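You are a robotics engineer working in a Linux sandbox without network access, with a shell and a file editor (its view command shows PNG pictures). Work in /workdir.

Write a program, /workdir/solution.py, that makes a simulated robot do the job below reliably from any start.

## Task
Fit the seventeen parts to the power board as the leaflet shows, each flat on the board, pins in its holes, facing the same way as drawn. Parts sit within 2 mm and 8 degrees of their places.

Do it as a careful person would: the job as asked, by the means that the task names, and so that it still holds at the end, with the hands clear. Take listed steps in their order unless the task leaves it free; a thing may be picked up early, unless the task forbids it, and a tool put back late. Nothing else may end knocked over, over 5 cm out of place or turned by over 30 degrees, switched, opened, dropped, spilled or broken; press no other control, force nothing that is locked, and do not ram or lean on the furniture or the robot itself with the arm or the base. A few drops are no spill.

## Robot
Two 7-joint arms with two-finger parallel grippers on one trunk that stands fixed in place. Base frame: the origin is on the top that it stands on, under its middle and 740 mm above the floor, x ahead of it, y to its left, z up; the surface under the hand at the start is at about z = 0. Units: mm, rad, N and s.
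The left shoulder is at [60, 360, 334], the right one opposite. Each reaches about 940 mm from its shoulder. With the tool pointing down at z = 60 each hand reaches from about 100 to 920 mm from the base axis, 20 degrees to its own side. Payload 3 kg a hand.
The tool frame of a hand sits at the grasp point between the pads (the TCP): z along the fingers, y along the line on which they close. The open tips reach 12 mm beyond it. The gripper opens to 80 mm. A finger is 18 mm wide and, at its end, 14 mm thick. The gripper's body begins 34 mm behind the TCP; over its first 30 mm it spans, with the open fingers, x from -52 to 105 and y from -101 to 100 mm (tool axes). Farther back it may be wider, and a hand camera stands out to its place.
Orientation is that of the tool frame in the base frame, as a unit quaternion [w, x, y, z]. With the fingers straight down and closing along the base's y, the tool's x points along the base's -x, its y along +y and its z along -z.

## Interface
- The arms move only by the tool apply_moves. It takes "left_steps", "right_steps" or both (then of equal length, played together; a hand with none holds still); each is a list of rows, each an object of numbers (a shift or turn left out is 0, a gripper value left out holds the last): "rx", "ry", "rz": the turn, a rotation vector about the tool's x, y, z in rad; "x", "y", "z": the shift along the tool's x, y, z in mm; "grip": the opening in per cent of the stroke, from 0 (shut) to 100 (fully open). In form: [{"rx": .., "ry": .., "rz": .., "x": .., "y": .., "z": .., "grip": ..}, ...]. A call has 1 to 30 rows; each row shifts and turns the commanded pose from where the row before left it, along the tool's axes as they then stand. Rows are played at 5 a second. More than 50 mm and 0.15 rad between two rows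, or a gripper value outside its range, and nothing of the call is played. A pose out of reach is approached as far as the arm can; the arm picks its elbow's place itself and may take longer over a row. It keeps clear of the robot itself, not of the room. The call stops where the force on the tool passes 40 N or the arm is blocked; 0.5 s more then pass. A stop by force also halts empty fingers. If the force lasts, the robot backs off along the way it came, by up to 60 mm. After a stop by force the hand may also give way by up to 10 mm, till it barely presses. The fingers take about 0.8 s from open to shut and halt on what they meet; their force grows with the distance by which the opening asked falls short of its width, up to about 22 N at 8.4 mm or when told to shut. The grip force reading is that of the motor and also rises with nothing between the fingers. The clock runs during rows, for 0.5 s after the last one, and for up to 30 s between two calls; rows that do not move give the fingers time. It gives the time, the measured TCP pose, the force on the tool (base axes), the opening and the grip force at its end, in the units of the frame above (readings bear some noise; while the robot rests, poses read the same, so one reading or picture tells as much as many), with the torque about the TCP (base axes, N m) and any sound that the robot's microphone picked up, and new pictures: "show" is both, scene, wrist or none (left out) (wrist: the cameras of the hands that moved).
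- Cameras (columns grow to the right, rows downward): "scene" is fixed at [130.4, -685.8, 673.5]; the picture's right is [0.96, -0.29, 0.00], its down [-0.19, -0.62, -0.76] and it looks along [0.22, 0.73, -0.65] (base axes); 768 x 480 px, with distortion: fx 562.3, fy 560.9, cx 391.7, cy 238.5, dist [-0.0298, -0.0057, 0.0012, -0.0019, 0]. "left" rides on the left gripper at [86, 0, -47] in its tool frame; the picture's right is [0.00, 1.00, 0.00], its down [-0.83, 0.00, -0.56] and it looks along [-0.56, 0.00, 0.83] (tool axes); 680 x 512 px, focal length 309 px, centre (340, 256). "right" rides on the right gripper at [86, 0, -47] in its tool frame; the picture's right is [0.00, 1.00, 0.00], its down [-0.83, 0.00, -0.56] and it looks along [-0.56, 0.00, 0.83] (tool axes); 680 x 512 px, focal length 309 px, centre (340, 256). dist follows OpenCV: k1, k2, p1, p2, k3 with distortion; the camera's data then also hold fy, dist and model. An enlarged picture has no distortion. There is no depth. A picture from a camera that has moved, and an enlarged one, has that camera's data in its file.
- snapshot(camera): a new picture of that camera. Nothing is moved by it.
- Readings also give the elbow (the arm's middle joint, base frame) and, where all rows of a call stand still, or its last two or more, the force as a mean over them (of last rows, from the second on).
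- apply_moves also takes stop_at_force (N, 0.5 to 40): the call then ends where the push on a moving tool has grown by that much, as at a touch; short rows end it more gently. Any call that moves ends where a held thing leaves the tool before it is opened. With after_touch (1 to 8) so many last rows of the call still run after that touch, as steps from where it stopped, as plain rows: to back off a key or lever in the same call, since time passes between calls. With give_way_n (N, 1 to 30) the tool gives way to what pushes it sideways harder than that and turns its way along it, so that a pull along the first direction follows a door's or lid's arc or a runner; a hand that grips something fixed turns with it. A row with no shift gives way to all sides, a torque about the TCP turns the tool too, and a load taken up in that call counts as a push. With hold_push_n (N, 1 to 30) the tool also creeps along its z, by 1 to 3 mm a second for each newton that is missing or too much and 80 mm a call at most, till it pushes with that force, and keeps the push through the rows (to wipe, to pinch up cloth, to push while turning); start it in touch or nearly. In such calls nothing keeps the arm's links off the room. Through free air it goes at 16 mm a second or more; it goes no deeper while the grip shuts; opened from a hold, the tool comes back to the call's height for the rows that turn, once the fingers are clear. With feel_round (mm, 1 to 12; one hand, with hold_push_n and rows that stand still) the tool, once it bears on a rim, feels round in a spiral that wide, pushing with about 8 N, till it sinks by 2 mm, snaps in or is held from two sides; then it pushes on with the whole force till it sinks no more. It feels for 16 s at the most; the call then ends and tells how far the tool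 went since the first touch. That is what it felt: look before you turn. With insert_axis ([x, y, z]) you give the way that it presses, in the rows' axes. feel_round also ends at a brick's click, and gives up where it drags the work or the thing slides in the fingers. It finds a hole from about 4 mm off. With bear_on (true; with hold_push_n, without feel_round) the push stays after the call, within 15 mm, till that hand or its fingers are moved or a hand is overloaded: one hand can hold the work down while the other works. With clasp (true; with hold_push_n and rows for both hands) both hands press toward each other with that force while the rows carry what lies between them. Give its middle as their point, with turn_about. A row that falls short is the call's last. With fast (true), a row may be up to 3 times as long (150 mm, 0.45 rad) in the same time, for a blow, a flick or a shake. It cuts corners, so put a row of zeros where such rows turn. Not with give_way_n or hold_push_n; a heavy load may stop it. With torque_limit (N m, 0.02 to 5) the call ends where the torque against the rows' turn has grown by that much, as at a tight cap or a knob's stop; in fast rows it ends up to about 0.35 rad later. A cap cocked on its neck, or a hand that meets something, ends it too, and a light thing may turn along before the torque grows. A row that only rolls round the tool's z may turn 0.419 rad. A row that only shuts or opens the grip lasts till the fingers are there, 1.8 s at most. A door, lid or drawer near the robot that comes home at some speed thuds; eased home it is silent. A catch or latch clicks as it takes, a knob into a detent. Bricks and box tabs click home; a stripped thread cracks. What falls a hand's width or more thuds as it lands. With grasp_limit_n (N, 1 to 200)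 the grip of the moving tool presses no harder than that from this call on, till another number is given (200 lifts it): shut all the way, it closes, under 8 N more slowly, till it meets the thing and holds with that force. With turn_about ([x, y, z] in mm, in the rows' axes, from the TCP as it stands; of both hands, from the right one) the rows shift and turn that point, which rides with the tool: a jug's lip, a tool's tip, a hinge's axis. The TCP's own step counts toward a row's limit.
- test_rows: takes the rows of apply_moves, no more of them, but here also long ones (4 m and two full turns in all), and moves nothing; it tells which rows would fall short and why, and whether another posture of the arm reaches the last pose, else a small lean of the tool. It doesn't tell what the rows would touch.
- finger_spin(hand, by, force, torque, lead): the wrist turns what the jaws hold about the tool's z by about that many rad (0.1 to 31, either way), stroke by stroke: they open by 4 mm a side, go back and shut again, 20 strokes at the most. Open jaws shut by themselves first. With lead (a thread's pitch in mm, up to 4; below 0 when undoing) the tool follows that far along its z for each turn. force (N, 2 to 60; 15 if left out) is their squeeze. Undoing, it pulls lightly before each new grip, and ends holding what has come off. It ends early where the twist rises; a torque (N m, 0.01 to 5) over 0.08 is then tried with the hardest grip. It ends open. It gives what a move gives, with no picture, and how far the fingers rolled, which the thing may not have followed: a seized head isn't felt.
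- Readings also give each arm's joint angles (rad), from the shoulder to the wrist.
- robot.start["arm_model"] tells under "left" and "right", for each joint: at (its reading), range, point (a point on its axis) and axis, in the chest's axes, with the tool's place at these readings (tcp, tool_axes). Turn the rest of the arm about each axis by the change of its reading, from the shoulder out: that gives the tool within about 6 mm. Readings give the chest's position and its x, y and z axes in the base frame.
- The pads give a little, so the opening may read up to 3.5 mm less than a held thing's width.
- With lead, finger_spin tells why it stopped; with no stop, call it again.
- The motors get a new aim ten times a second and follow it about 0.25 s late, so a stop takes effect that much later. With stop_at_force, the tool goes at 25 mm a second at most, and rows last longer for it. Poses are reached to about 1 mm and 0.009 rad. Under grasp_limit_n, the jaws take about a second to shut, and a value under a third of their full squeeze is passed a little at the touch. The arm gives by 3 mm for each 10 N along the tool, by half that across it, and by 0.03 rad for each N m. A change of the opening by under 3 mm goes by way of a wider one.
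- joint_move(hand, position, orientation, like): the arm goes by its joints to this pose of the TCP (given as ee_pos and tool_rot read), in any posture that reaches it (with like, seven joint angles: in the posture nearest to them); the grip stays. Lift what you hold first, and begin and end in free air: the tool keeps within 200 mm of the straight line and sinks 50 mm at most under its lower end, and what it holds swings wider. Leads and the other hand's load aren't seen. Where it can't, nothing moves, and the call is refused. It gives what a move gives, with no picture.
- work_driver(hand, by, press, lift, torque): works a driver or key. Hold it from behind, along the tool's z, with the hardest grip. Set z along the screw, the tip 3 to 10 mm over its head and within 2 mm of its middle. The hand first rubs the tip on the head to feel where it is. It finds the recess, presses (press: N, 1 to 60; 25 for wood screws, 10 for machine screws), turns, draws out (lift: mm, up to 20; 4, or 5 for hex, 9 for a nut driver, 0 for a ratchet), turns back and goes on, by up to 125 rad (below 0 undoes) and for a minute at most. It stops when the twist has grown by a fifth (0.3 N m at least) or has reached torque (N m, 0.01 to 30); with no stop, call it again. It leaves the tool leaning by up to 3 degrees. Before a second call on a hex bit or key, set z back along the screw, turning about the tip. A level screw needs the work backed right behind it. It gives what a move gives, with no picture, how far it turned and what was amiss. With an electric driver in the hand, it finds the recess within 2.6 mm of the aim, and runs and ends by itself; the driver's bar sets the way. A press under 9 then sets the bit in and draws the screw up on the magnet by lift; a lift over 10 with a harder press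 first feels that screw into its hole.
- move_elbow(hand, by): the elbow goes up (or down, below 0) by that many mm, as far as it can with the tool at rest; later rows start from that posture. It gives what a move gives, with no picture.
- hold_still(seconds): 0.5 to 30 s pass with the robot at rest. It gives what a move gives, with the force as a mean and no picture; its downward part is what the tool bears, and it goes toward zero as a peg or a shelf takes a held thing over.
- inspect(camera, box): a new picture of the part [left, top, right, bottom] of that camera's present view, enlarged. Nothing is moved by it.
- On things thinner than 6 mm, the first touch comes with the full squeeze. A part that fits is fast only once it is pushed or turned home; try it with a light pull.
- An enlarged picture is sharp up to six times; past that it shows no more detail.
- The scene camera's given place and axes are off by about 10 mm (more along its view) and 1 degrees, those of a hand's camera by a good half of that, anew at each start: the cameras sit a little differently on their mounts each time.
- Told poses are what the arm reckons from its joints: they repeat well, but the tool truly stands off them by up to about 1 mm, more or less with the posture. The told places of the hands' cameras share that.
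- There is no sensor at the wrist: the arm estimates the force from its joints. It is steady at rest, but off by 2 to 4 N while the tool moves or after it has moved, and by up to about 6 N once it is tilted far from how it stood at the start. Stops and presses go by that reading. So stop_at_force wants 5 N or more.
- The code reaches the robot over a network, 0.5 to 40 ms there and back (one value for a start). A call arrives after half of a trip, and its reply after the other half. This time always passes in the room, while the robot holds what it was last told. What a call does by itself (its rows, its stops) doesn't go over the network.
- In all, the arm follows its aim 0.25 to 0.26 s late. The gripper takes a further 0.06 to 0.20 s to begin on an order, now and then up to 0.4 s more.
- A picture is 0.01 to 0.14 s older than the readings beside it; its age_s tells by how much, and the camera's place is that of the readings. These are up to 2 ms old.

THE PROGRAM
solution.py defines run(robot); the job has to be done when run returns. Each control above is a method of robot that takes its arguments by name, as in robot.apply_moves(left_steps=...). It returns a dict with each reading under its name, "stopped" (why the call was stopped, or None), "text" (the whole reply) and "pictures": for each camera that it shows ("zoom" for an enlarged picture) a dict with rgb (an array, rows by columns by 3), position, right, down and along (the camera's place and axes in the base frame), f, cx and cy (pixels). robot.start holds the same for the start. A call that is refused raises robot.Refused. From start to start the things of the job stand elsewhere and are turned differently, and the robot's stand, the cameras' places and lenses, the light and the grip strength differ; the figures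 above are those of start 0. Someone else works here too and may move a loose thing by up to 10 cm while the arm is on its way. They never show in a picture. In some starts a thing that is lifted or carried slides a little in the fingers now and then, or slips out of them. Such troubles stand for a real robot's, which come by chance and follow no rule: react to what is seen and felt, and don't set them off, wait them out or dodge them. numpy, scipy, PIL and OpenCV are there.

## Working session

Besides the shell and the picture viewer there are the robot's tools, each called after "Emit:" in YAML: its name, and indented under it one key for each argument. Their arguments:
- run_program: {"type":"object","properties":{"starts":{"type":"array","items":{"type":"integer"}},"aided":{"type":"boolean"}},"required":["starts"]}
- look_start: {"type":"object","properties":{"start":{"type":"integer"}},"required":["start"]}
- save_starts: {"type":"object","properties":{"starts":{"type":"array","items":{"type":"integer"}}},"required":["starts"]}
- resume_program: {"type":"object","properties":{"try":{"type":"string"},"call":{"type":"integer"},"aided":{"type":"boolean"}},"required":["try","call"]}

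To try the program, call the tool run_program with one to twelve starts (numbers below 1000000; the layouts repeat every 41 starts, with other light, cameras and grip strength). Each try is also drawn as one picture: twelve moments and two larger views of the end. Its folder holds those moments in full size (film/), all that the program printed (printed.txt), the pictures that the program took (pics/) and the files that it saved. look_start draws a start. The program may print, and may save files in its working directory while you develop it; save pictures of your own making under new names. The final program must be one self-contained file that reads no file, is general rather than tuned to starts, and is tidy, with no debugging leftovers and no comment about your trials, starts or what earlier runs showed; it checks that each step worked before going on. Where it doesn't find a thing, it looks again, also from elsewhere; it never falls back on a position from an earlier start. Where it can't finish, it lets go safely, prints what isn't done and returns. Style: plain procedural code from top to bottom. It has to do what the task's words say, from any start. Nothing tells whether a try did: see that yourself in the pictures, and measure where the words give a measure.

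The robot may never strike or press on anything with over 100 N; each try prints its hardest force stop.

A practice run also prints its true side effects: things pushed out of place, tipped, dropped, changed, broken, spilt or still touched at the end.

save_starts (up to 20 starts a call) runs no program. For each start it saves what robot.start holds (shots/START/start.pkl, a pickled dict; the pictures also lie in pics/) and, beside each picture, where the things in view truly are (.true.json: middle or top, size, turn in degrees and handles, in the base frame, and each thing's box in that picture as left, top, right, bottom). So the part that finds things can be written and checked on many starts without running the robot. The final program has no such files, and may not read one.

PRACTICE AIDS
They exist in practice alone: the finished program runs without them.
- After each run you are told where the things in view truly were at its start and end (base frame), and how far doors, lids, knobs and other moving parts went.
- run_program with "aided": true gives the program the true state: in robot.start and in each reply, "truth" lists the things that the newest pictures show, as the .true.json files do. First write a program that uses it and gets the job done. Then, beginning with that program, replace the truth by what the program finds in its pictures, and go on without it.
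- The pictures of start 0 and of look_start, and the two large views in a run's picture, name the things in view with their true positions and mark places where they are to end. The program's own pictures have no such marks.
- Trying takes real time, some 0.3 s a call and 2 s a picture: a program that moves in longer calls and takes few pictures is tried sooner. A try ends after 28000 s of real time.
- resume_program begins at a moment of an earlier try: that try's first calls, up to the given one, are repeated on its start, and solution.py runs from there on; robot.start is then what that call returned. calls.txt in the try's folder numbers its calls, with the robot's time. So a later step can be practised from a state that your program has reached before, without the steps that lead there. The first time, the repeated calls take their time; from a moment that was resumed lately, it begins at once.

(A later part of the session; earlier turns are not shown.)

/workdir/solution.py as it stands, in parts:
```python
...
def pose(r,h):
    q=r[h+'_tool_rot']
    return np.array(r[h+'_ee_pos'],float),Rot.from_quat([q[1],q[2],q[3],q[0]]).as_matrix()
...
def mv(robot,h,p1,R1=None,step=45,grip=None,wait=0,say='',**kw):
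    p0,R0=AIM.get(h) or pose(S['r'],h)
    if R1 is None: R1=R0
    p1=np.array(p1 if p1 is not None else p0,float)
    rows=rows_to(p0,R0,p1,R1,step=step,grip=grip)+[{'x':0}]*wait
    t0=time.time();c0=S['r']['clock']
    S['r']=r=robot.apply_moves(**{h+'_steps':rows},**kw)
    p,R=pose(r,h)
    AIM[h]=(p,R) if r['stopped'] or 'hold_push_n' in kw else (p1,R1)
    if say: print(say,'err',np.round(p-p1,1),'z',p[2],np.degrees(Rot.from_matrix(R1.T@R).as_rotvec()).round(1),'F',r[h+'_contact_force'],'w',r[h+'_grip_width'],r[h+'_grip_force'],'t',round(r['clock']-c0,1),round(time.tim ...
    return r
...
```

View /workdir/shots/4/pics/000_scene.png

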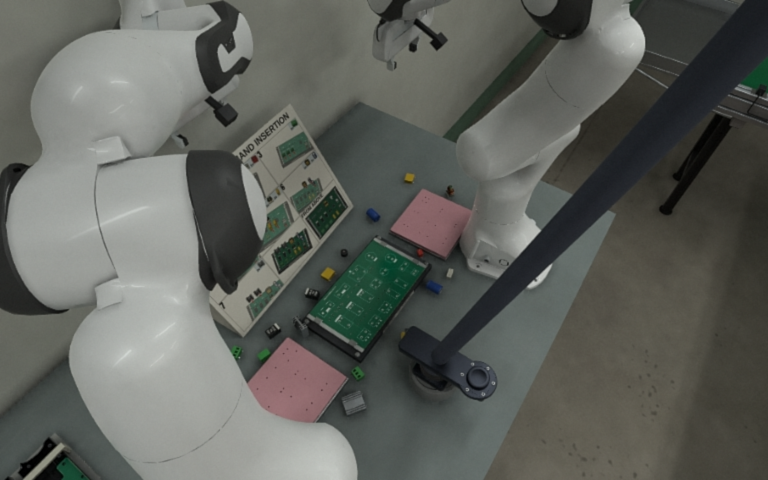

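View /workdir/shots/11/pics/000_scene.png

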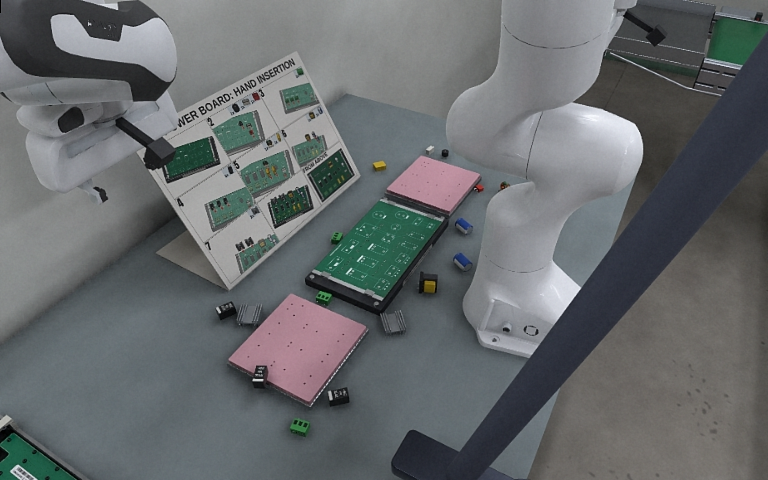

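```bash
mkdir -p /workdir/src; cd /workdir; cat > src/00_head.py <<'E'
"""Fits the seventeen parts to the power board in the leaflet's order.

The hand cameras find the board, the foam pads, the leaflet and the parts by matching small solid models to the
pictures. A part that does not stand on its pins is first stood up on a foam pad. It is then lined up over its holes
by sight, pressed home and checked. Lengths are in mm, angles in rad, and a pose is a 4 x 4 matrix in the base frame.
"""
import itertools
from types import SimpleNamespace

import cv2
import numpy as np
from scipy.optimize import least_squares
from scipy.spatial import ConvexHull
from scipy.spatial.transform import Rotation

DEGREE = np.pi / 180
HANDS = ("left", "right")
SIDE = {"left": 1, "right": -1}

# The leaflet's steps: the kind of part and its place on the board. A fitted part's axes are those of the board.
STEPS = [
    [("buzzer", 58, 0), ("white socket", 95, -29), ("red socket", 95, -58)],
    [("terminal block", -92, -52), ("terminal block", -54, -52), ("terminal block", -16, -52)],
    [("relay", -92, -3), ("relay", -54, -3), ("relay", -16, -3)],
    [("choke", 22, -3), ("film capacitor", 22, -48), ("film capacitor", 54, -48)],
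    [("transformer", 22, 46), ("can capacitor", 97, 9), ("can capacitor", 75, 49)],
    [("heat sink", -88, 48), ("heat sink", -34, 48)],
]
PLACES = [place for step in STEPS for place in step]
PINS = {
    "buzzer": [(-5, 0), (5, 0)],
    "white socket": [(-8, 0), (8, 0)],
    "red socket": [(-4, 0), (4, 0)],
    "terminal block": [(-7.5, 0), (7.5, 0)],
    "relay": [(0, -11), (-3.75, 11), (3.75, 11)],
    "choke": [(-7.5, -5), (7.5, -5), (-7.5, 5), (7.5, 5)],
    "film capacitor": [(0, -11), (0, 11)],
    "transformer": [(-12, -9), (12, -9), (-6, 9), (6, 9)],
    "can capacitor": [(0, -5), (0, 5)],
    "heat sink": [(-12.5, 0), (12.5, 0)],
}
HOLES = np.array([(x + dx, y + dy, 0.0) for kind, x, y in PLACES for dx, dy in PINS[kind]])
PIN_LENGTH = 4.5
BOARD_TOP = 24.0
FOAM_TOP = 18.0

# What the program knows at present: filled in by run().
cell = SimpleNamespace()


E
cat > src/10_geom.py <<'E'
# ---------------------------------------------------------------- geometry

def frame(place=(0, 0, 0), turn=(0, 0, 0)):
    """Poses from places and rotation vectors."""
    place, turn = np.broadcast_arrays(np.asarray(place, float), np.asarray(turn, float))
    poses = np.zeros(place.shape[:-1] + (4, 4))
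    poses[..., :3, :3] = Rotation.from_rotvec(turn.reshape(-1, 3).copy()).as_matrix().reshape(place.shape + (3,))
    poses[..., :3, 3] = place
    poses[..., 3, 3] = 1
    return poses


def spin(axis, angles):
    """Turns about the x (0), y (1) or z (2) axis."""
    return frame(turn=np.multiply.outer(angles, np.eye(3)[axis]))


def inverse(poses):
    return np.linalg.inv(poses)


def apply(poses, points):
    """The points, given in the axes of each pose, in the outer axes."""
    points = np.asarray(points)
    if points.ndim == 1:
        return poses[..., :3, :3] @ points + poses[..., :3, 3]
    return points @ poses[..., :3, :3].swapaxes(-1, -2) + poses[..., None, :3, 3]


def length(vectors):
    return np.linalg.norm(vectors, axis=-1)


def unit(vectors):
    return vectors / np.maximum(length(vectors), 1e-9)[..., None]


def turn_of(pose):
    return Rotation.from_matrix(pose[..., :3, :3]).as_rotvec()


def apart(first, second):
    """The distance and the angle between poses."""
    trace = (first[..., :3, :3] * second[..., :3, :3]).sum((-1, -2))
    return length(first[..., :3, 3] - second[..., :3, 3]), np.arccos(np.clip((trace - 1) / 2, -1, 1))


def grid(*values):
    """Every combination of the given values, one in a row."""
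    return np.array(list(itertools.product(*values)), float)


def box(xs, ys, zs, pose=np.eye(4), margin=0.0):
    """A box that spans the given ranges in the axes of the pose and is rounded outward by the margin."""
    spans = np.array([xs, ys, zs], float)
    return pose @ frame(spans.mean(1)), np.abs(spans[:, 1] - spans[:, 0]) / 2, margin


def stacked(boxes):
    return [np.array(column) for column in zip(*boxes)]


def point_gaps(points, boxes):
    """The distance from each point to each box."""
    poses, halves, margins = stacked(boxes)
    into = inverse(poses)[:, :3].reshape(-1, 4)
    local = (points @ into[:, :3].T + into[:, 3]).reshape(points.shape[:-1] + (-1, 3))
    return length(np.maximum(np.abs(local) - halves, 0)) - margins


def box_gaps(poses, riders, boxes, far=30.0):
    """For each pose, the least gap between the boxes that ride with it and each of the fixed boxes."""
    own, own_halves, own_margins = stacked(riders)
    fixed, halves, margins = stacked(boxes)
    moved = poses[:, None] @ own
    rough = point_gaps(moved[..., :3, 3], boxes) - (length(own_halves) + own_margins)[:, None]
    at, rider, other = np.nonzero(rough < far)
    relative = inverse(fixed)[other] @ moved[at, rider]
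    turned = relative[:, :3, :3].swapaxes(1, 2)
    plain = np.broadcast_to(np.eye(3), turned.shape)
    crossed = unit(np.cross(plain[:, :, None], turned[:, None]).reshape(-1, 9, 3) + 1e-7)
    axes = np.concatenate([plain, turned, crossed], 1)
    spans = np.abs(axes) @ halves[other, :, None] + np.abs(axes @ relative[:, :3, :3]) @ own_halves[rider, :, None]
    parted = (np.abs(axes @ relative[:, :3, 3:]) - spans).max((1, 2), initial=-np.inf)
    gaps = np.full((len(poses), len(boxes)), far)
    np.minimum.at(gaps, (at, other), parted - margins[other] - own_margins[rider])
    return gaps


E
cat > src/20_arm.py <<'E'
# ---------------------------------------------------------------- the arms

# For each joint, its place in the axes of the link before it and the axis that it turns about.
CHAIN = [((0, 0, 0), 2), ((0, 0, 0), 1), ((0, 0, 316), 2), ((82.5, 0, 0), 1), ((-82.5, 0, 384), 2), ((0, 0, 0), 1),
         ((-88, 0, 207.1), 2)]
JOINT_LOW = np.array([-2.862, -1.728, -2.862, 0.105, -2.862, -0.576, -3.648])
JOINT_HIGH = np.array([2.862, 1.728, 2.862, 3.037, 2.862, 3.124, 2.077])
PARKED = np.array([-0.7, -0.6, 0.0, 2.1, 0.0, 1.64, -0.7])
POSTURES = np.array([[0.0, -0.2, 0.0, 2.3, 0.0, 1.0, 0.0], [-0.85, -1.0, 1.5, 2.6, 1.2, 1.2, 0.0],
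                     [0.85, -1.0, -1.5, 2.6, -1.2, 1.2, 0.0]])
# Balls round the arm: the link, the place in its axes and the radius.
ARM_BALLS = np.array([(2, 0, 0, -110, 65), (2, 0, 0, -30, 70), (3, 0, 55, 0, 62), (3, 0, -55, 0, 62),
                      (3, -60, 0, 60, 75), (4, 0, 0, -260, 62), (4, 0, 0, -190, 65), (4, 0, 60, -120, 50),
                      (4, 0, 85, -55, 45), (4, 0, 75, 0, 58), (4, 0, 0, 0, 58), (5, -88, 0, -25, 56),
                      (5, -88, 0, 35, 50)], float)
FINGERS_DOWN = np.diag([-1.0, 1.0, -1.0, 1.0])
CAMERA_MOUNT = frame((86, 0, -48), Rotation.from_euler("xyz", (-34.2, 0, 90), degrees=True).as_rotvec())
FULL_OPENING = 80.0
PAD_HALF_WIDTH, PAD_BACK, PAD_TIP = 9.0, -7.0, 12.0


def joint_senses(hand):
    return np.array([-SIDE[hand] if axis == 2 else 1 for _, axis in CHAIN])


def links(hand, joints):
    """The poses of the seven links; the last one is the tool's."""
    angles = np.asarray(joints, float) * joint_senses(hand)
    pose, poses = frame((60, 360 * SIDE[hand], 334)), []
    for index, (place, axis) in enumerate(CHAIN):
        one, two = (axis + 1) % 3, (axis + 2) % 3
        step = np.zeros(angles.shape[:-1] + (4, 4))
        step[..., one, one] = step[..., two, two] = np.cos(angles[..., index])
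        step[..., two, one] = np.sin(angles[..., index])
        step[..., one, two] = -step[..., two, one]
        step[..., axis, axis] = step[..., 3, 3] = 1
        step[..., :3, 3] = place
        pose = pose @ step
        poses.append(pose)
    return np.stack(poses, -3)


def joint_room(joints):
    return np.minimum(joints - JOINT_LOW, JOINT_HIGH - joints)


def solve_joints(hand, goals, joints, rounds=24):
    """Joint angles for the tool poses, found from the given ones and kept off their limits, and which are good."""
    joints = np.array(np.broadcast_to(joints, (len(goals), 7)), float)
    middle = (JOINT_LOW + JOINT_HIGH) / 2
    for left in range(rounds, 0, -1):
        poses = links(hand, joints)
        tip = poses[:, 6]
        axes = np.stack([poses[:, i, :3, axis] for i, (_, axis) in enumerate(CHAIN)], 1) * joint_senses(hand)[:, None]
        rates = np.concatenate([np.cross(axes, tip[:, None, :3, 3] - poses[:, :, :3, 3]) / 300, axes], 2)
        error = np.hstack([(goals - tip)[:, :3, 3] / 300, turn_of(goals[:, :3, :3] @ tip[:, :3, :3].swapaxes(1, 2))])
        nearness = np.maximum(0.45 - joint_room(joints), 0)
        ease = np.sign(middle - joints) * nearness * (left > 4)
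        wanted = error - np.einsum("nji,nj->ni", rates, ease)
        normal = rates.swapaxes(1, 2) @ rates + 0.002 * np.eye(6)
        change = ease + (rates @ np.linalg.solve(normal, wanted[..., None]))[..., 0]
        joints += change / np.maximum(np.abs(change).max(1, keepdims=True) / 0.5, 1)
        joints = (joints - middle + np.pi) % (2 * np.pi) - np.pi + middle
    return joints, (length(error) < 0.004) & (joint_room(joints).min(1) > 0.07)


def first_guesses(hand, goals):
    """For each tool pose, the present joint angles and those with the elbow up, swung in and swung out."""
    offset = goals[:, :2, 3] - (60, 360 * SIDE[hand])
    guesses = np.repeat(POSTURES[None], len(goals), 0)
    guesses[..., 0] -= SIDE[hand] * np.arctan2(offset[:, 1], offset[:, 0])[:, None]
    rest = inverse(links(hand, guesses)[..., 6, :, :]) @ goals[:, None]
    guesses[..., 6] = -SIDE[hand] * np.arctan2(rest[..., 1, 0] - rest[..., 0, 1], rest[..., 0, 0] + rest[..., 1, 1])
    return np.concatenate([np.broadcast_to(joints_of(hand), (len(goals), 1, 7)), guesses], 1)


def finger_boxes(opening, width=None):
    """Boxes round both fingers in the tool's axes, over their way from the opening to the width."""
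    outer, inner = opening / 2, (opening if width is None else width) / 2
    boxes = []
    for side in spin(2, [0, np.pi]):
        slant = side @ frame((0, outer + 12.8, -14.7), (36 * DEGREE, 0, 0))
        boxes += [box((-PAD_HALF_WIDTH, PAD_HALF_WIDTH), (inner, outer + 14.3), (PAD_BACK, PAD_TIP), side),
                  box((-10, 10), (-6, 6), (-12, 8), slant, 0.5),
                  box((-11, 11), (outer + 10.5, outer + 25.5), (-35, -22), side, 1.0)]
    return boxes


def hand_boxes(opening, width=None):
    """Boxes round the fingers, the gripper's body and the camera in the tool's axes."""
    stalk = frame((91.5, 0, -66.5), (0, -34 * DEGREE, 0))
    return finger_boxes(opening, width) + [
        box((-18, 18), (-103, 103), (-62, -35.5), margin=4.0), box((-30, 30), (-103, 103), (-105, -55), margin=5.0),
        box((-52, -30), (-16, 16), (-82, -44.5), margin=2.5), box((-75, 12), (-12.5, 12.5), (-12, 12), stalk, 2.5),
        box((-25, 25), (-25, 75), (-140, -120), margin=25.0)]


def arm_gaps(hand, joints, boxes):
    """The least gap between the arm's links and the boxes, for each set of joint angles."""
    poses = links(hand, joints)[:, ARM_BALLS[:, 0].astype(int)]
    centres = (poses[..., :3, :3] @ ARM_BALLS[:, 1:4, None])[..., 0] + poses[..., :3, 3]
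    return (point_gaps(centres, boxes).min(-1) - ARM_BALLS[:, 4]).min(-1)


def furniture():
    """Boxes round the table, the wall behind it, the stand between the arms and the arms' own feet."""
    boxes = [box((-400, 1200), (-1500, 1500), (-100, 0)), box((cell.wall, 1200), (-1500, 1500), (0, 2000)),
             box((-30, 30), (-30, 30), (0, 28), margin=22.0), box((-110, 73), (-27, 27), (90, 108), margin=3.0),
             box((-15, 15), (-15, 15), (0, 1500), margin=12.0)]
    for hand in HANDS:
        foot = frame((60, 360 * SIDE[hand], 0))
        boxes += [box((-80, 0), (-4, 4), (0, 40), foot, 74.0), box((-150, -20), (-95, 95), (0, 25), foot),
                  box((0, 0), (0, 0), (0, 334), foot, 66.0), box((0, 0), (0, 0), (300, 350), foot, 128.0)]
    return boxes


def obstacles(*ignored):
    """Boxes round all that is known to be there, but for the given things."""
    things = [thing for thing in cell.fixtures + cell.parts if not any(thing is other for other in ignored)]
    return furniture() + cell.unknown + [(thing.pose @ pose, half, margin + thing.doubt)
                                         for thing in things for pose, half, margin in BOUNDS[thing.kind]]


def postures(hand, goals, boxes):
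    """For each tool pose, the best joint angles that keep the arm clear, and their cost; infinite where none do."""
    guesses = first_guesses(hand, goals)
    joints, good = solve_joints(hand, np.repeat(goals, guesses.shape[1], 0), guesses.reshape(-1, 7))
    good &= arm_gaps(hand, joints, boxes) > 12
    costs = (0.5 * np.abs(joints - joints_of(hand)).max(1) + 0.6 * np.abs(joints[:, 4])
             + 25 * (np.maximum(0.35 - joint_room(joints), 0) ** 2).sum(1) + 4 * np.maximum(1.0 - joints[:, 3], 0))
    costs = np.where(good & (joints[:, 3] > 0.65), costs, np.inf).reshape(len(goals), -1)
    return joints.reshape(guesses.shape)[np.arange(len(goals)), costs.argmin(1)], costs.min(1)


# ---------------------------------------------------------------- moving

def tool(hand):
    """The tool's pose as it was last read."""
    w, x, y, z = cell.reading[hand + "_tool_rot"]
    return frame(cell.reading[hand + "_ee_pos"], Rotation.from_quat((x, y, z, w)).as_rotvec())


def joints_of(hand):
    return np.array(cell.reading[hand + "_joint angles"], float)


def width_of(hand):
    return cell.reading[hand + "_grip_width"]


def settle(hand, goal):
    """Notes what the arm is now aiming at, and tells whether it got to the goal."""
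    distance, angle = apart(tool(hand), goal)
    arrived = not cell.reading["stopped"] and distance < 4 and angle < 0.04
    cell.aim[hand] = goal if arrived else tool(hand)
    return arrived


def rows_between(start, goal, step):
    turn, shift = turn_of(inverse(start) @ goal), goal[:3, 3] - start[:3, 3]
    count = int(min(np.ceil(max(length(shift) / step, length(turn) / 0.12, 1)), 30))
    rows = []
    for index in range(count):
        axes = (start @ frame(turn=turn * index / count))[:3, :3]
        rows.append(dict(zip(("x", "y", "z", "rx", "ry", "rz"), (np.r_[shift @ axes, turn] / count).tolist())))
    return rows


def slide(hand, goal, step=35.0, **options):
    """Moves the tool in a straight line, and tells whether it got there."""
    cell.reading = cell.robot.apply_moves(**{hand + "_steps": rows_between(cell.aim[hand], goal, step)}, **options)
    return settle(hand, goal)


def set_grip(hand, opening):
    row = {"grip": float(np.clip(100 * opening / FULL_OPENING, 0, 100))}
    cell.reading = cell.robot.apply_moves(**{hand + "_steps": [row]})
    settle(hand, cell.aim[hand])


def way_gap(hand, start, end, riders, boxes):
    """How far the hand and the arm keep off the boxes between two postures, beyond what they need."""
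    share = np.linspace(0, 1, int(np.abs(end - start).max() / 0.07) + 6)
    joints = start + share[:, None] * (end - start)
    gaps = np.minimum(box_gaps(links(hand, joints)[:, 6], riders, boxes).min(1), arm_gaps(hand, joints, boxes) + 8)
    swing = np.abs(end - start).max()
    needed = np.minimum(np.minimum(gaps[0] + 15 * swing * share, gaps[-1] + 15 * swing * (1 - share)) - 2, 16)
    return (gaps - needed).min()


def find_way(hand, end):
    """Postures to pass, so that the hand and what it holds get to the end without touching anything."""
    start, load = joints_of(hand), cell.load[hand]
    boxes, riders = obstacles(load), hand_boxes(width_of(hand))
    if load is not None:
        riders += [(load.in_hand @ pose, half, 4.0) for pose, half, _ in BOUNDS[load.kind]]
    ends = np.array([start, end] * 2)
    raised = frame([(0, 0, 70)] * 2 + [(0, 0, 200)] * 2) @ links(hand, ends)[:, 6]
    lifted, good = solve_joints(hand, raised, ends)
    headings = [np.clip(posture[0] + 0.6 * posture[2], -1.2, 0.9) for posture in (start, end)] + [0.0]
    high = [np.r_[heading, -0.45, 0, 2.15, 0, 1.45, roll] for heading in headings for roll in (start[6], end[6])]
    nodes = [start, end, *lifted[good], *high]
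    routes = [(0, *via, 1) for count in range(5) for via in itertools.permutations(range(2, len(nodes)), count)]
    times = np.abs(np.array(nodes)[:, None] - nodes).max(2) + 0.5
    clear = {}
    for route in sorted(routes, key=lambda route: sum(times[leg] for leg in zip(route, route[1:]))):
        legs = list(zip(route, route[1:]))
        for leg in legs:
            if leg not in clear and all(clear.get(other, True) for other in legs):
                clear[leg] = way_gap(hand, nodes[leg[0]], nodes[leg[1]], riders, boxes) > 0
        if all(clear.get(leg) for leg in legs):
            return [nodes[index] for index in route[1:]]
    return None


def swing_to(hand, end):
    """Goes straight to a posture by the joints, in stages where the tool would stray far from a straight line."""
    share = np.linspace(0, 1, 9)[:, None]
    joints = joints_of(hand) + share * (end - joints_of(hand))
    poses = links(hand, joints)[:, 6]
    path = poses[:, :3, 3]
    strays = length(path - path[0] - share * (path[-1] - path[0])).max() > 160
    if strays or path[:, 2].min() < min(path[0, 2], path[-1, 2]) - 35:
        return swing_to(hand, joints[4]) and swing_to(hand, end)
    x, y, z, w = Rotation.from_matrix(poses[-1, :3, :3]).as_quat().tolist()
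    try:
        cell.reading = cell.robot.joint_move(hand=hand, position=path[-1].tolist(), orientation=[w, x, y, z],
                                             like=end.tolist())
    except cell.robot.Refused:
        return False
    return settle(hand, poses[-1])


def travel(hand, end):
    """Takes the arm to a posture through free air, and tells whether it got there."""
    way = find_way(hand, end)
    return way is not None and all(swing_to(hand, posture) for posture in way)


def park(hand):
    return apart(tool(hand), links(hand, PARKED)[6])[0] < 10 or travel(hand, PARKED)


def go(hand, end):
    """Takes the other arm out of the way and this one to a posture."""
    return park(HANDS[1 - HANDS.index(hand)]) and travel(hand, end)


def draw_back(hand):
    """Lifts the hand over all that stands on the table and brings it in toward its shoulder."""
    goal = cell.aim[hand].copy()
    goal[2, 3] = max(goal[2, 3], 430)
    slide(hand, goal)
    outward = np.r_[goal[:2, 3] - (60, 360 * SIDE[hand]), 0]
    slide(hand, frame(unit(outward) * 400 - outward) @ goal)


E
cat > dev/dbg.py <<'E'

# ---- development layer
import pickle, time, os
np.set_printoptions(suppress=True, precision=1, linewidth=170)
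_LOG=[]
def keep(tag, hand, picture, **extra):
    c=dict(picture); n=len(_LOG)
    cv2.imwrite(f'v{n:03d}_{tag}.png', c.pop('rgb')[:,:,::-1])
    _LOG.append(dict(tag=tag,hand=hand,cam=c,file=f'v{n:03d}_{tag}.png',tool=tool(hand) if hand in HANDS else None,width=width_of(hand) if hand in HANDS else None,**extra))
    pickle.dump(_LOG,open('log.pkl','wb'))
E
cat > /tmp/run1.py <<'E'
BOUNDS={}
def run(robot):
    cell.robot=robot; cell.reading=robot.start; cell.wall=610; cell.fixtures=[]; cell.parts=[]; cell.unknown=[box((150,700),(-1200,1200),(0,290))]
    cell.load={h:None for h in HANDS}; cell.aim={h:tool(h) for h in HANDS}
    for h in HANDS: draw_back(h)
    print([park(h) for h in HANDS])
    keep('scene','scene',robot.snapshot(camera='scene')['pictures']['scene'])
    for h,ys in (('left',(30,-120)),('right',(-90,-630))):
        for y in ys:
            goal=frame((330,y,400))@FINGERS_DOWN@spin(1,14*DEGREE)
            t=time.time();j,c=postures(h,goal[None],obstacles());t1=time.time()
            print(h,y,j,c,round(t1-t,3),np.isfinite(c[0]) and go(h,j[0]),joints_of(h),cell.reading['clock'])
            keep('wide',h,robot.snapshot(camera=h)['pictures'][h])
E
cat src/00_head.py src/10_geom.py src/20_arm.py dev/dbg.py /tmp/run1.py > solution.py
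python3 - <<'E'
import solution as s, pickle, time, numpy as np
from solution import *
r=pickle.load(open('shots/4/start.pkl','rb'))
cell.reading=r;cell.wall=610; cell.fixtures=[]; cell.parts=[]; cell.unknown=[box((150,700),(-1200,1200),(0,290))]
cell.load={h:None for h in HANDS}
np.set_printoptions(precision=2)
print(links('left',PARKED)[6,:3,3],links('right',PARKED)[6,:3,3], apart(tool('left'),links('left',joints_of('left'))[6]))
for h,ys in (('left',(30,-120)),('right',(-90,-630))):
    r[h+'_joint angles']=PARKED
    for y in ys:
        goal=frame((330,y,400))@FINGERS_DOWN@spin(1,14*DEGREE)
        t=time.time();j,c=postures(h,goal[None],obstacles());t1=time.time();w=find_way(h,j[0]);print(h,y,j,c,t1-t,time.time()-t1,len(w))
        r[h+'_joint angles']=j[0]
E
```

```text
[331.67 588.82 543.89] [ 331.67 -588.82  543.89] (np.float64(0.7797326021935785), np.float64(0.001082899076203858))Traceback (most recent call last):
  File "<stdin>", line 12, in <module>
TypeError: object of type 'NoneType' has no len()
```

```bash
cd /workdir; python3 - <<'E'
import re
p='src/20_arm.py';s=open(p).read()
a=s.index('ARM_BALLS = ');b=s.index('FINGERS_DOWN')
s=s[:a]+'''ARM_BALLS = np.array([(2, 0, 0, -45, 68), (3, 0, 55, 0, 62), (3, 0, -55, 0, 62), (3, -60, 0, 60, 75),
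                      (4, 0, 0, -260, 62), (4, 0, 0, -190, 65), (4, 0, 60, -120, 50), (4, 0, 85, -55, 45),
                      (4, 0, 75, 0, 58), (4, 0, 0, 0, 58), (5, -88, 0, -25, 56), (5, -88, 0, 35, 50)], float)
'''+s[b:]
open(p,'w').write(s)
E
cat src/00_head.py src/10_geom.py src/20_arm.py dev/dbg.py /tmp/run1.py > solution.py
python3 - <<'E'
import solution as s, pickle, time, numpy as np
from solution import *
r=pickle.load(open('shots/4/start.pkl','rb'))
cell.reading=r;cell.wall=610; cell.fixtures=[]; cell.parts=[]; cell.unknown=[box((150,700),(-1200,1200),(0,290))]
cell.load={h:None for h in HANDS}
np.set_printoptions(precision=2)
for h,ys in (('left',(30,-120)),('right',(-90,-630))):
    r[h+'_joint angles']=PARKED
    for y in ys:
        goal=frame((330,y,400))@FINGERS_DOWN@spin(1,14*DEGREE)
        t=time.time();j,c=postures(h,goal[None],obstacles());t1=time.time();w=find_way(h,j[0]);print(h,y,j,c,t1-t,time.time()-t1,w and len(w))
        r[h+'_joint angles']=j[0]
E
```

```text
left 30 [[ 0.88 -0.31 -0.06  2.2   0.16  1.42  0.78]] [0.88] 0.006375789642333984 0.017168521881103516 1
left -120 [[0.95 0.05 0.04 1.81 0.2  1.42 0.94]] [0.32] 0.0053789615631103516 0.01497340202331543 1
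right -90 [[-0.35 -0.7   0.82  2.27  0.56  1.65  0.25]] [0.81] 0.005326509475708008 0.017535686492919922 1
right -630 [[-0.77 -0.44  0.05  2.32 -0.14  1.45 -0.69]] [0.55] 0.005187511444091797 0.014988422393798828 1
```

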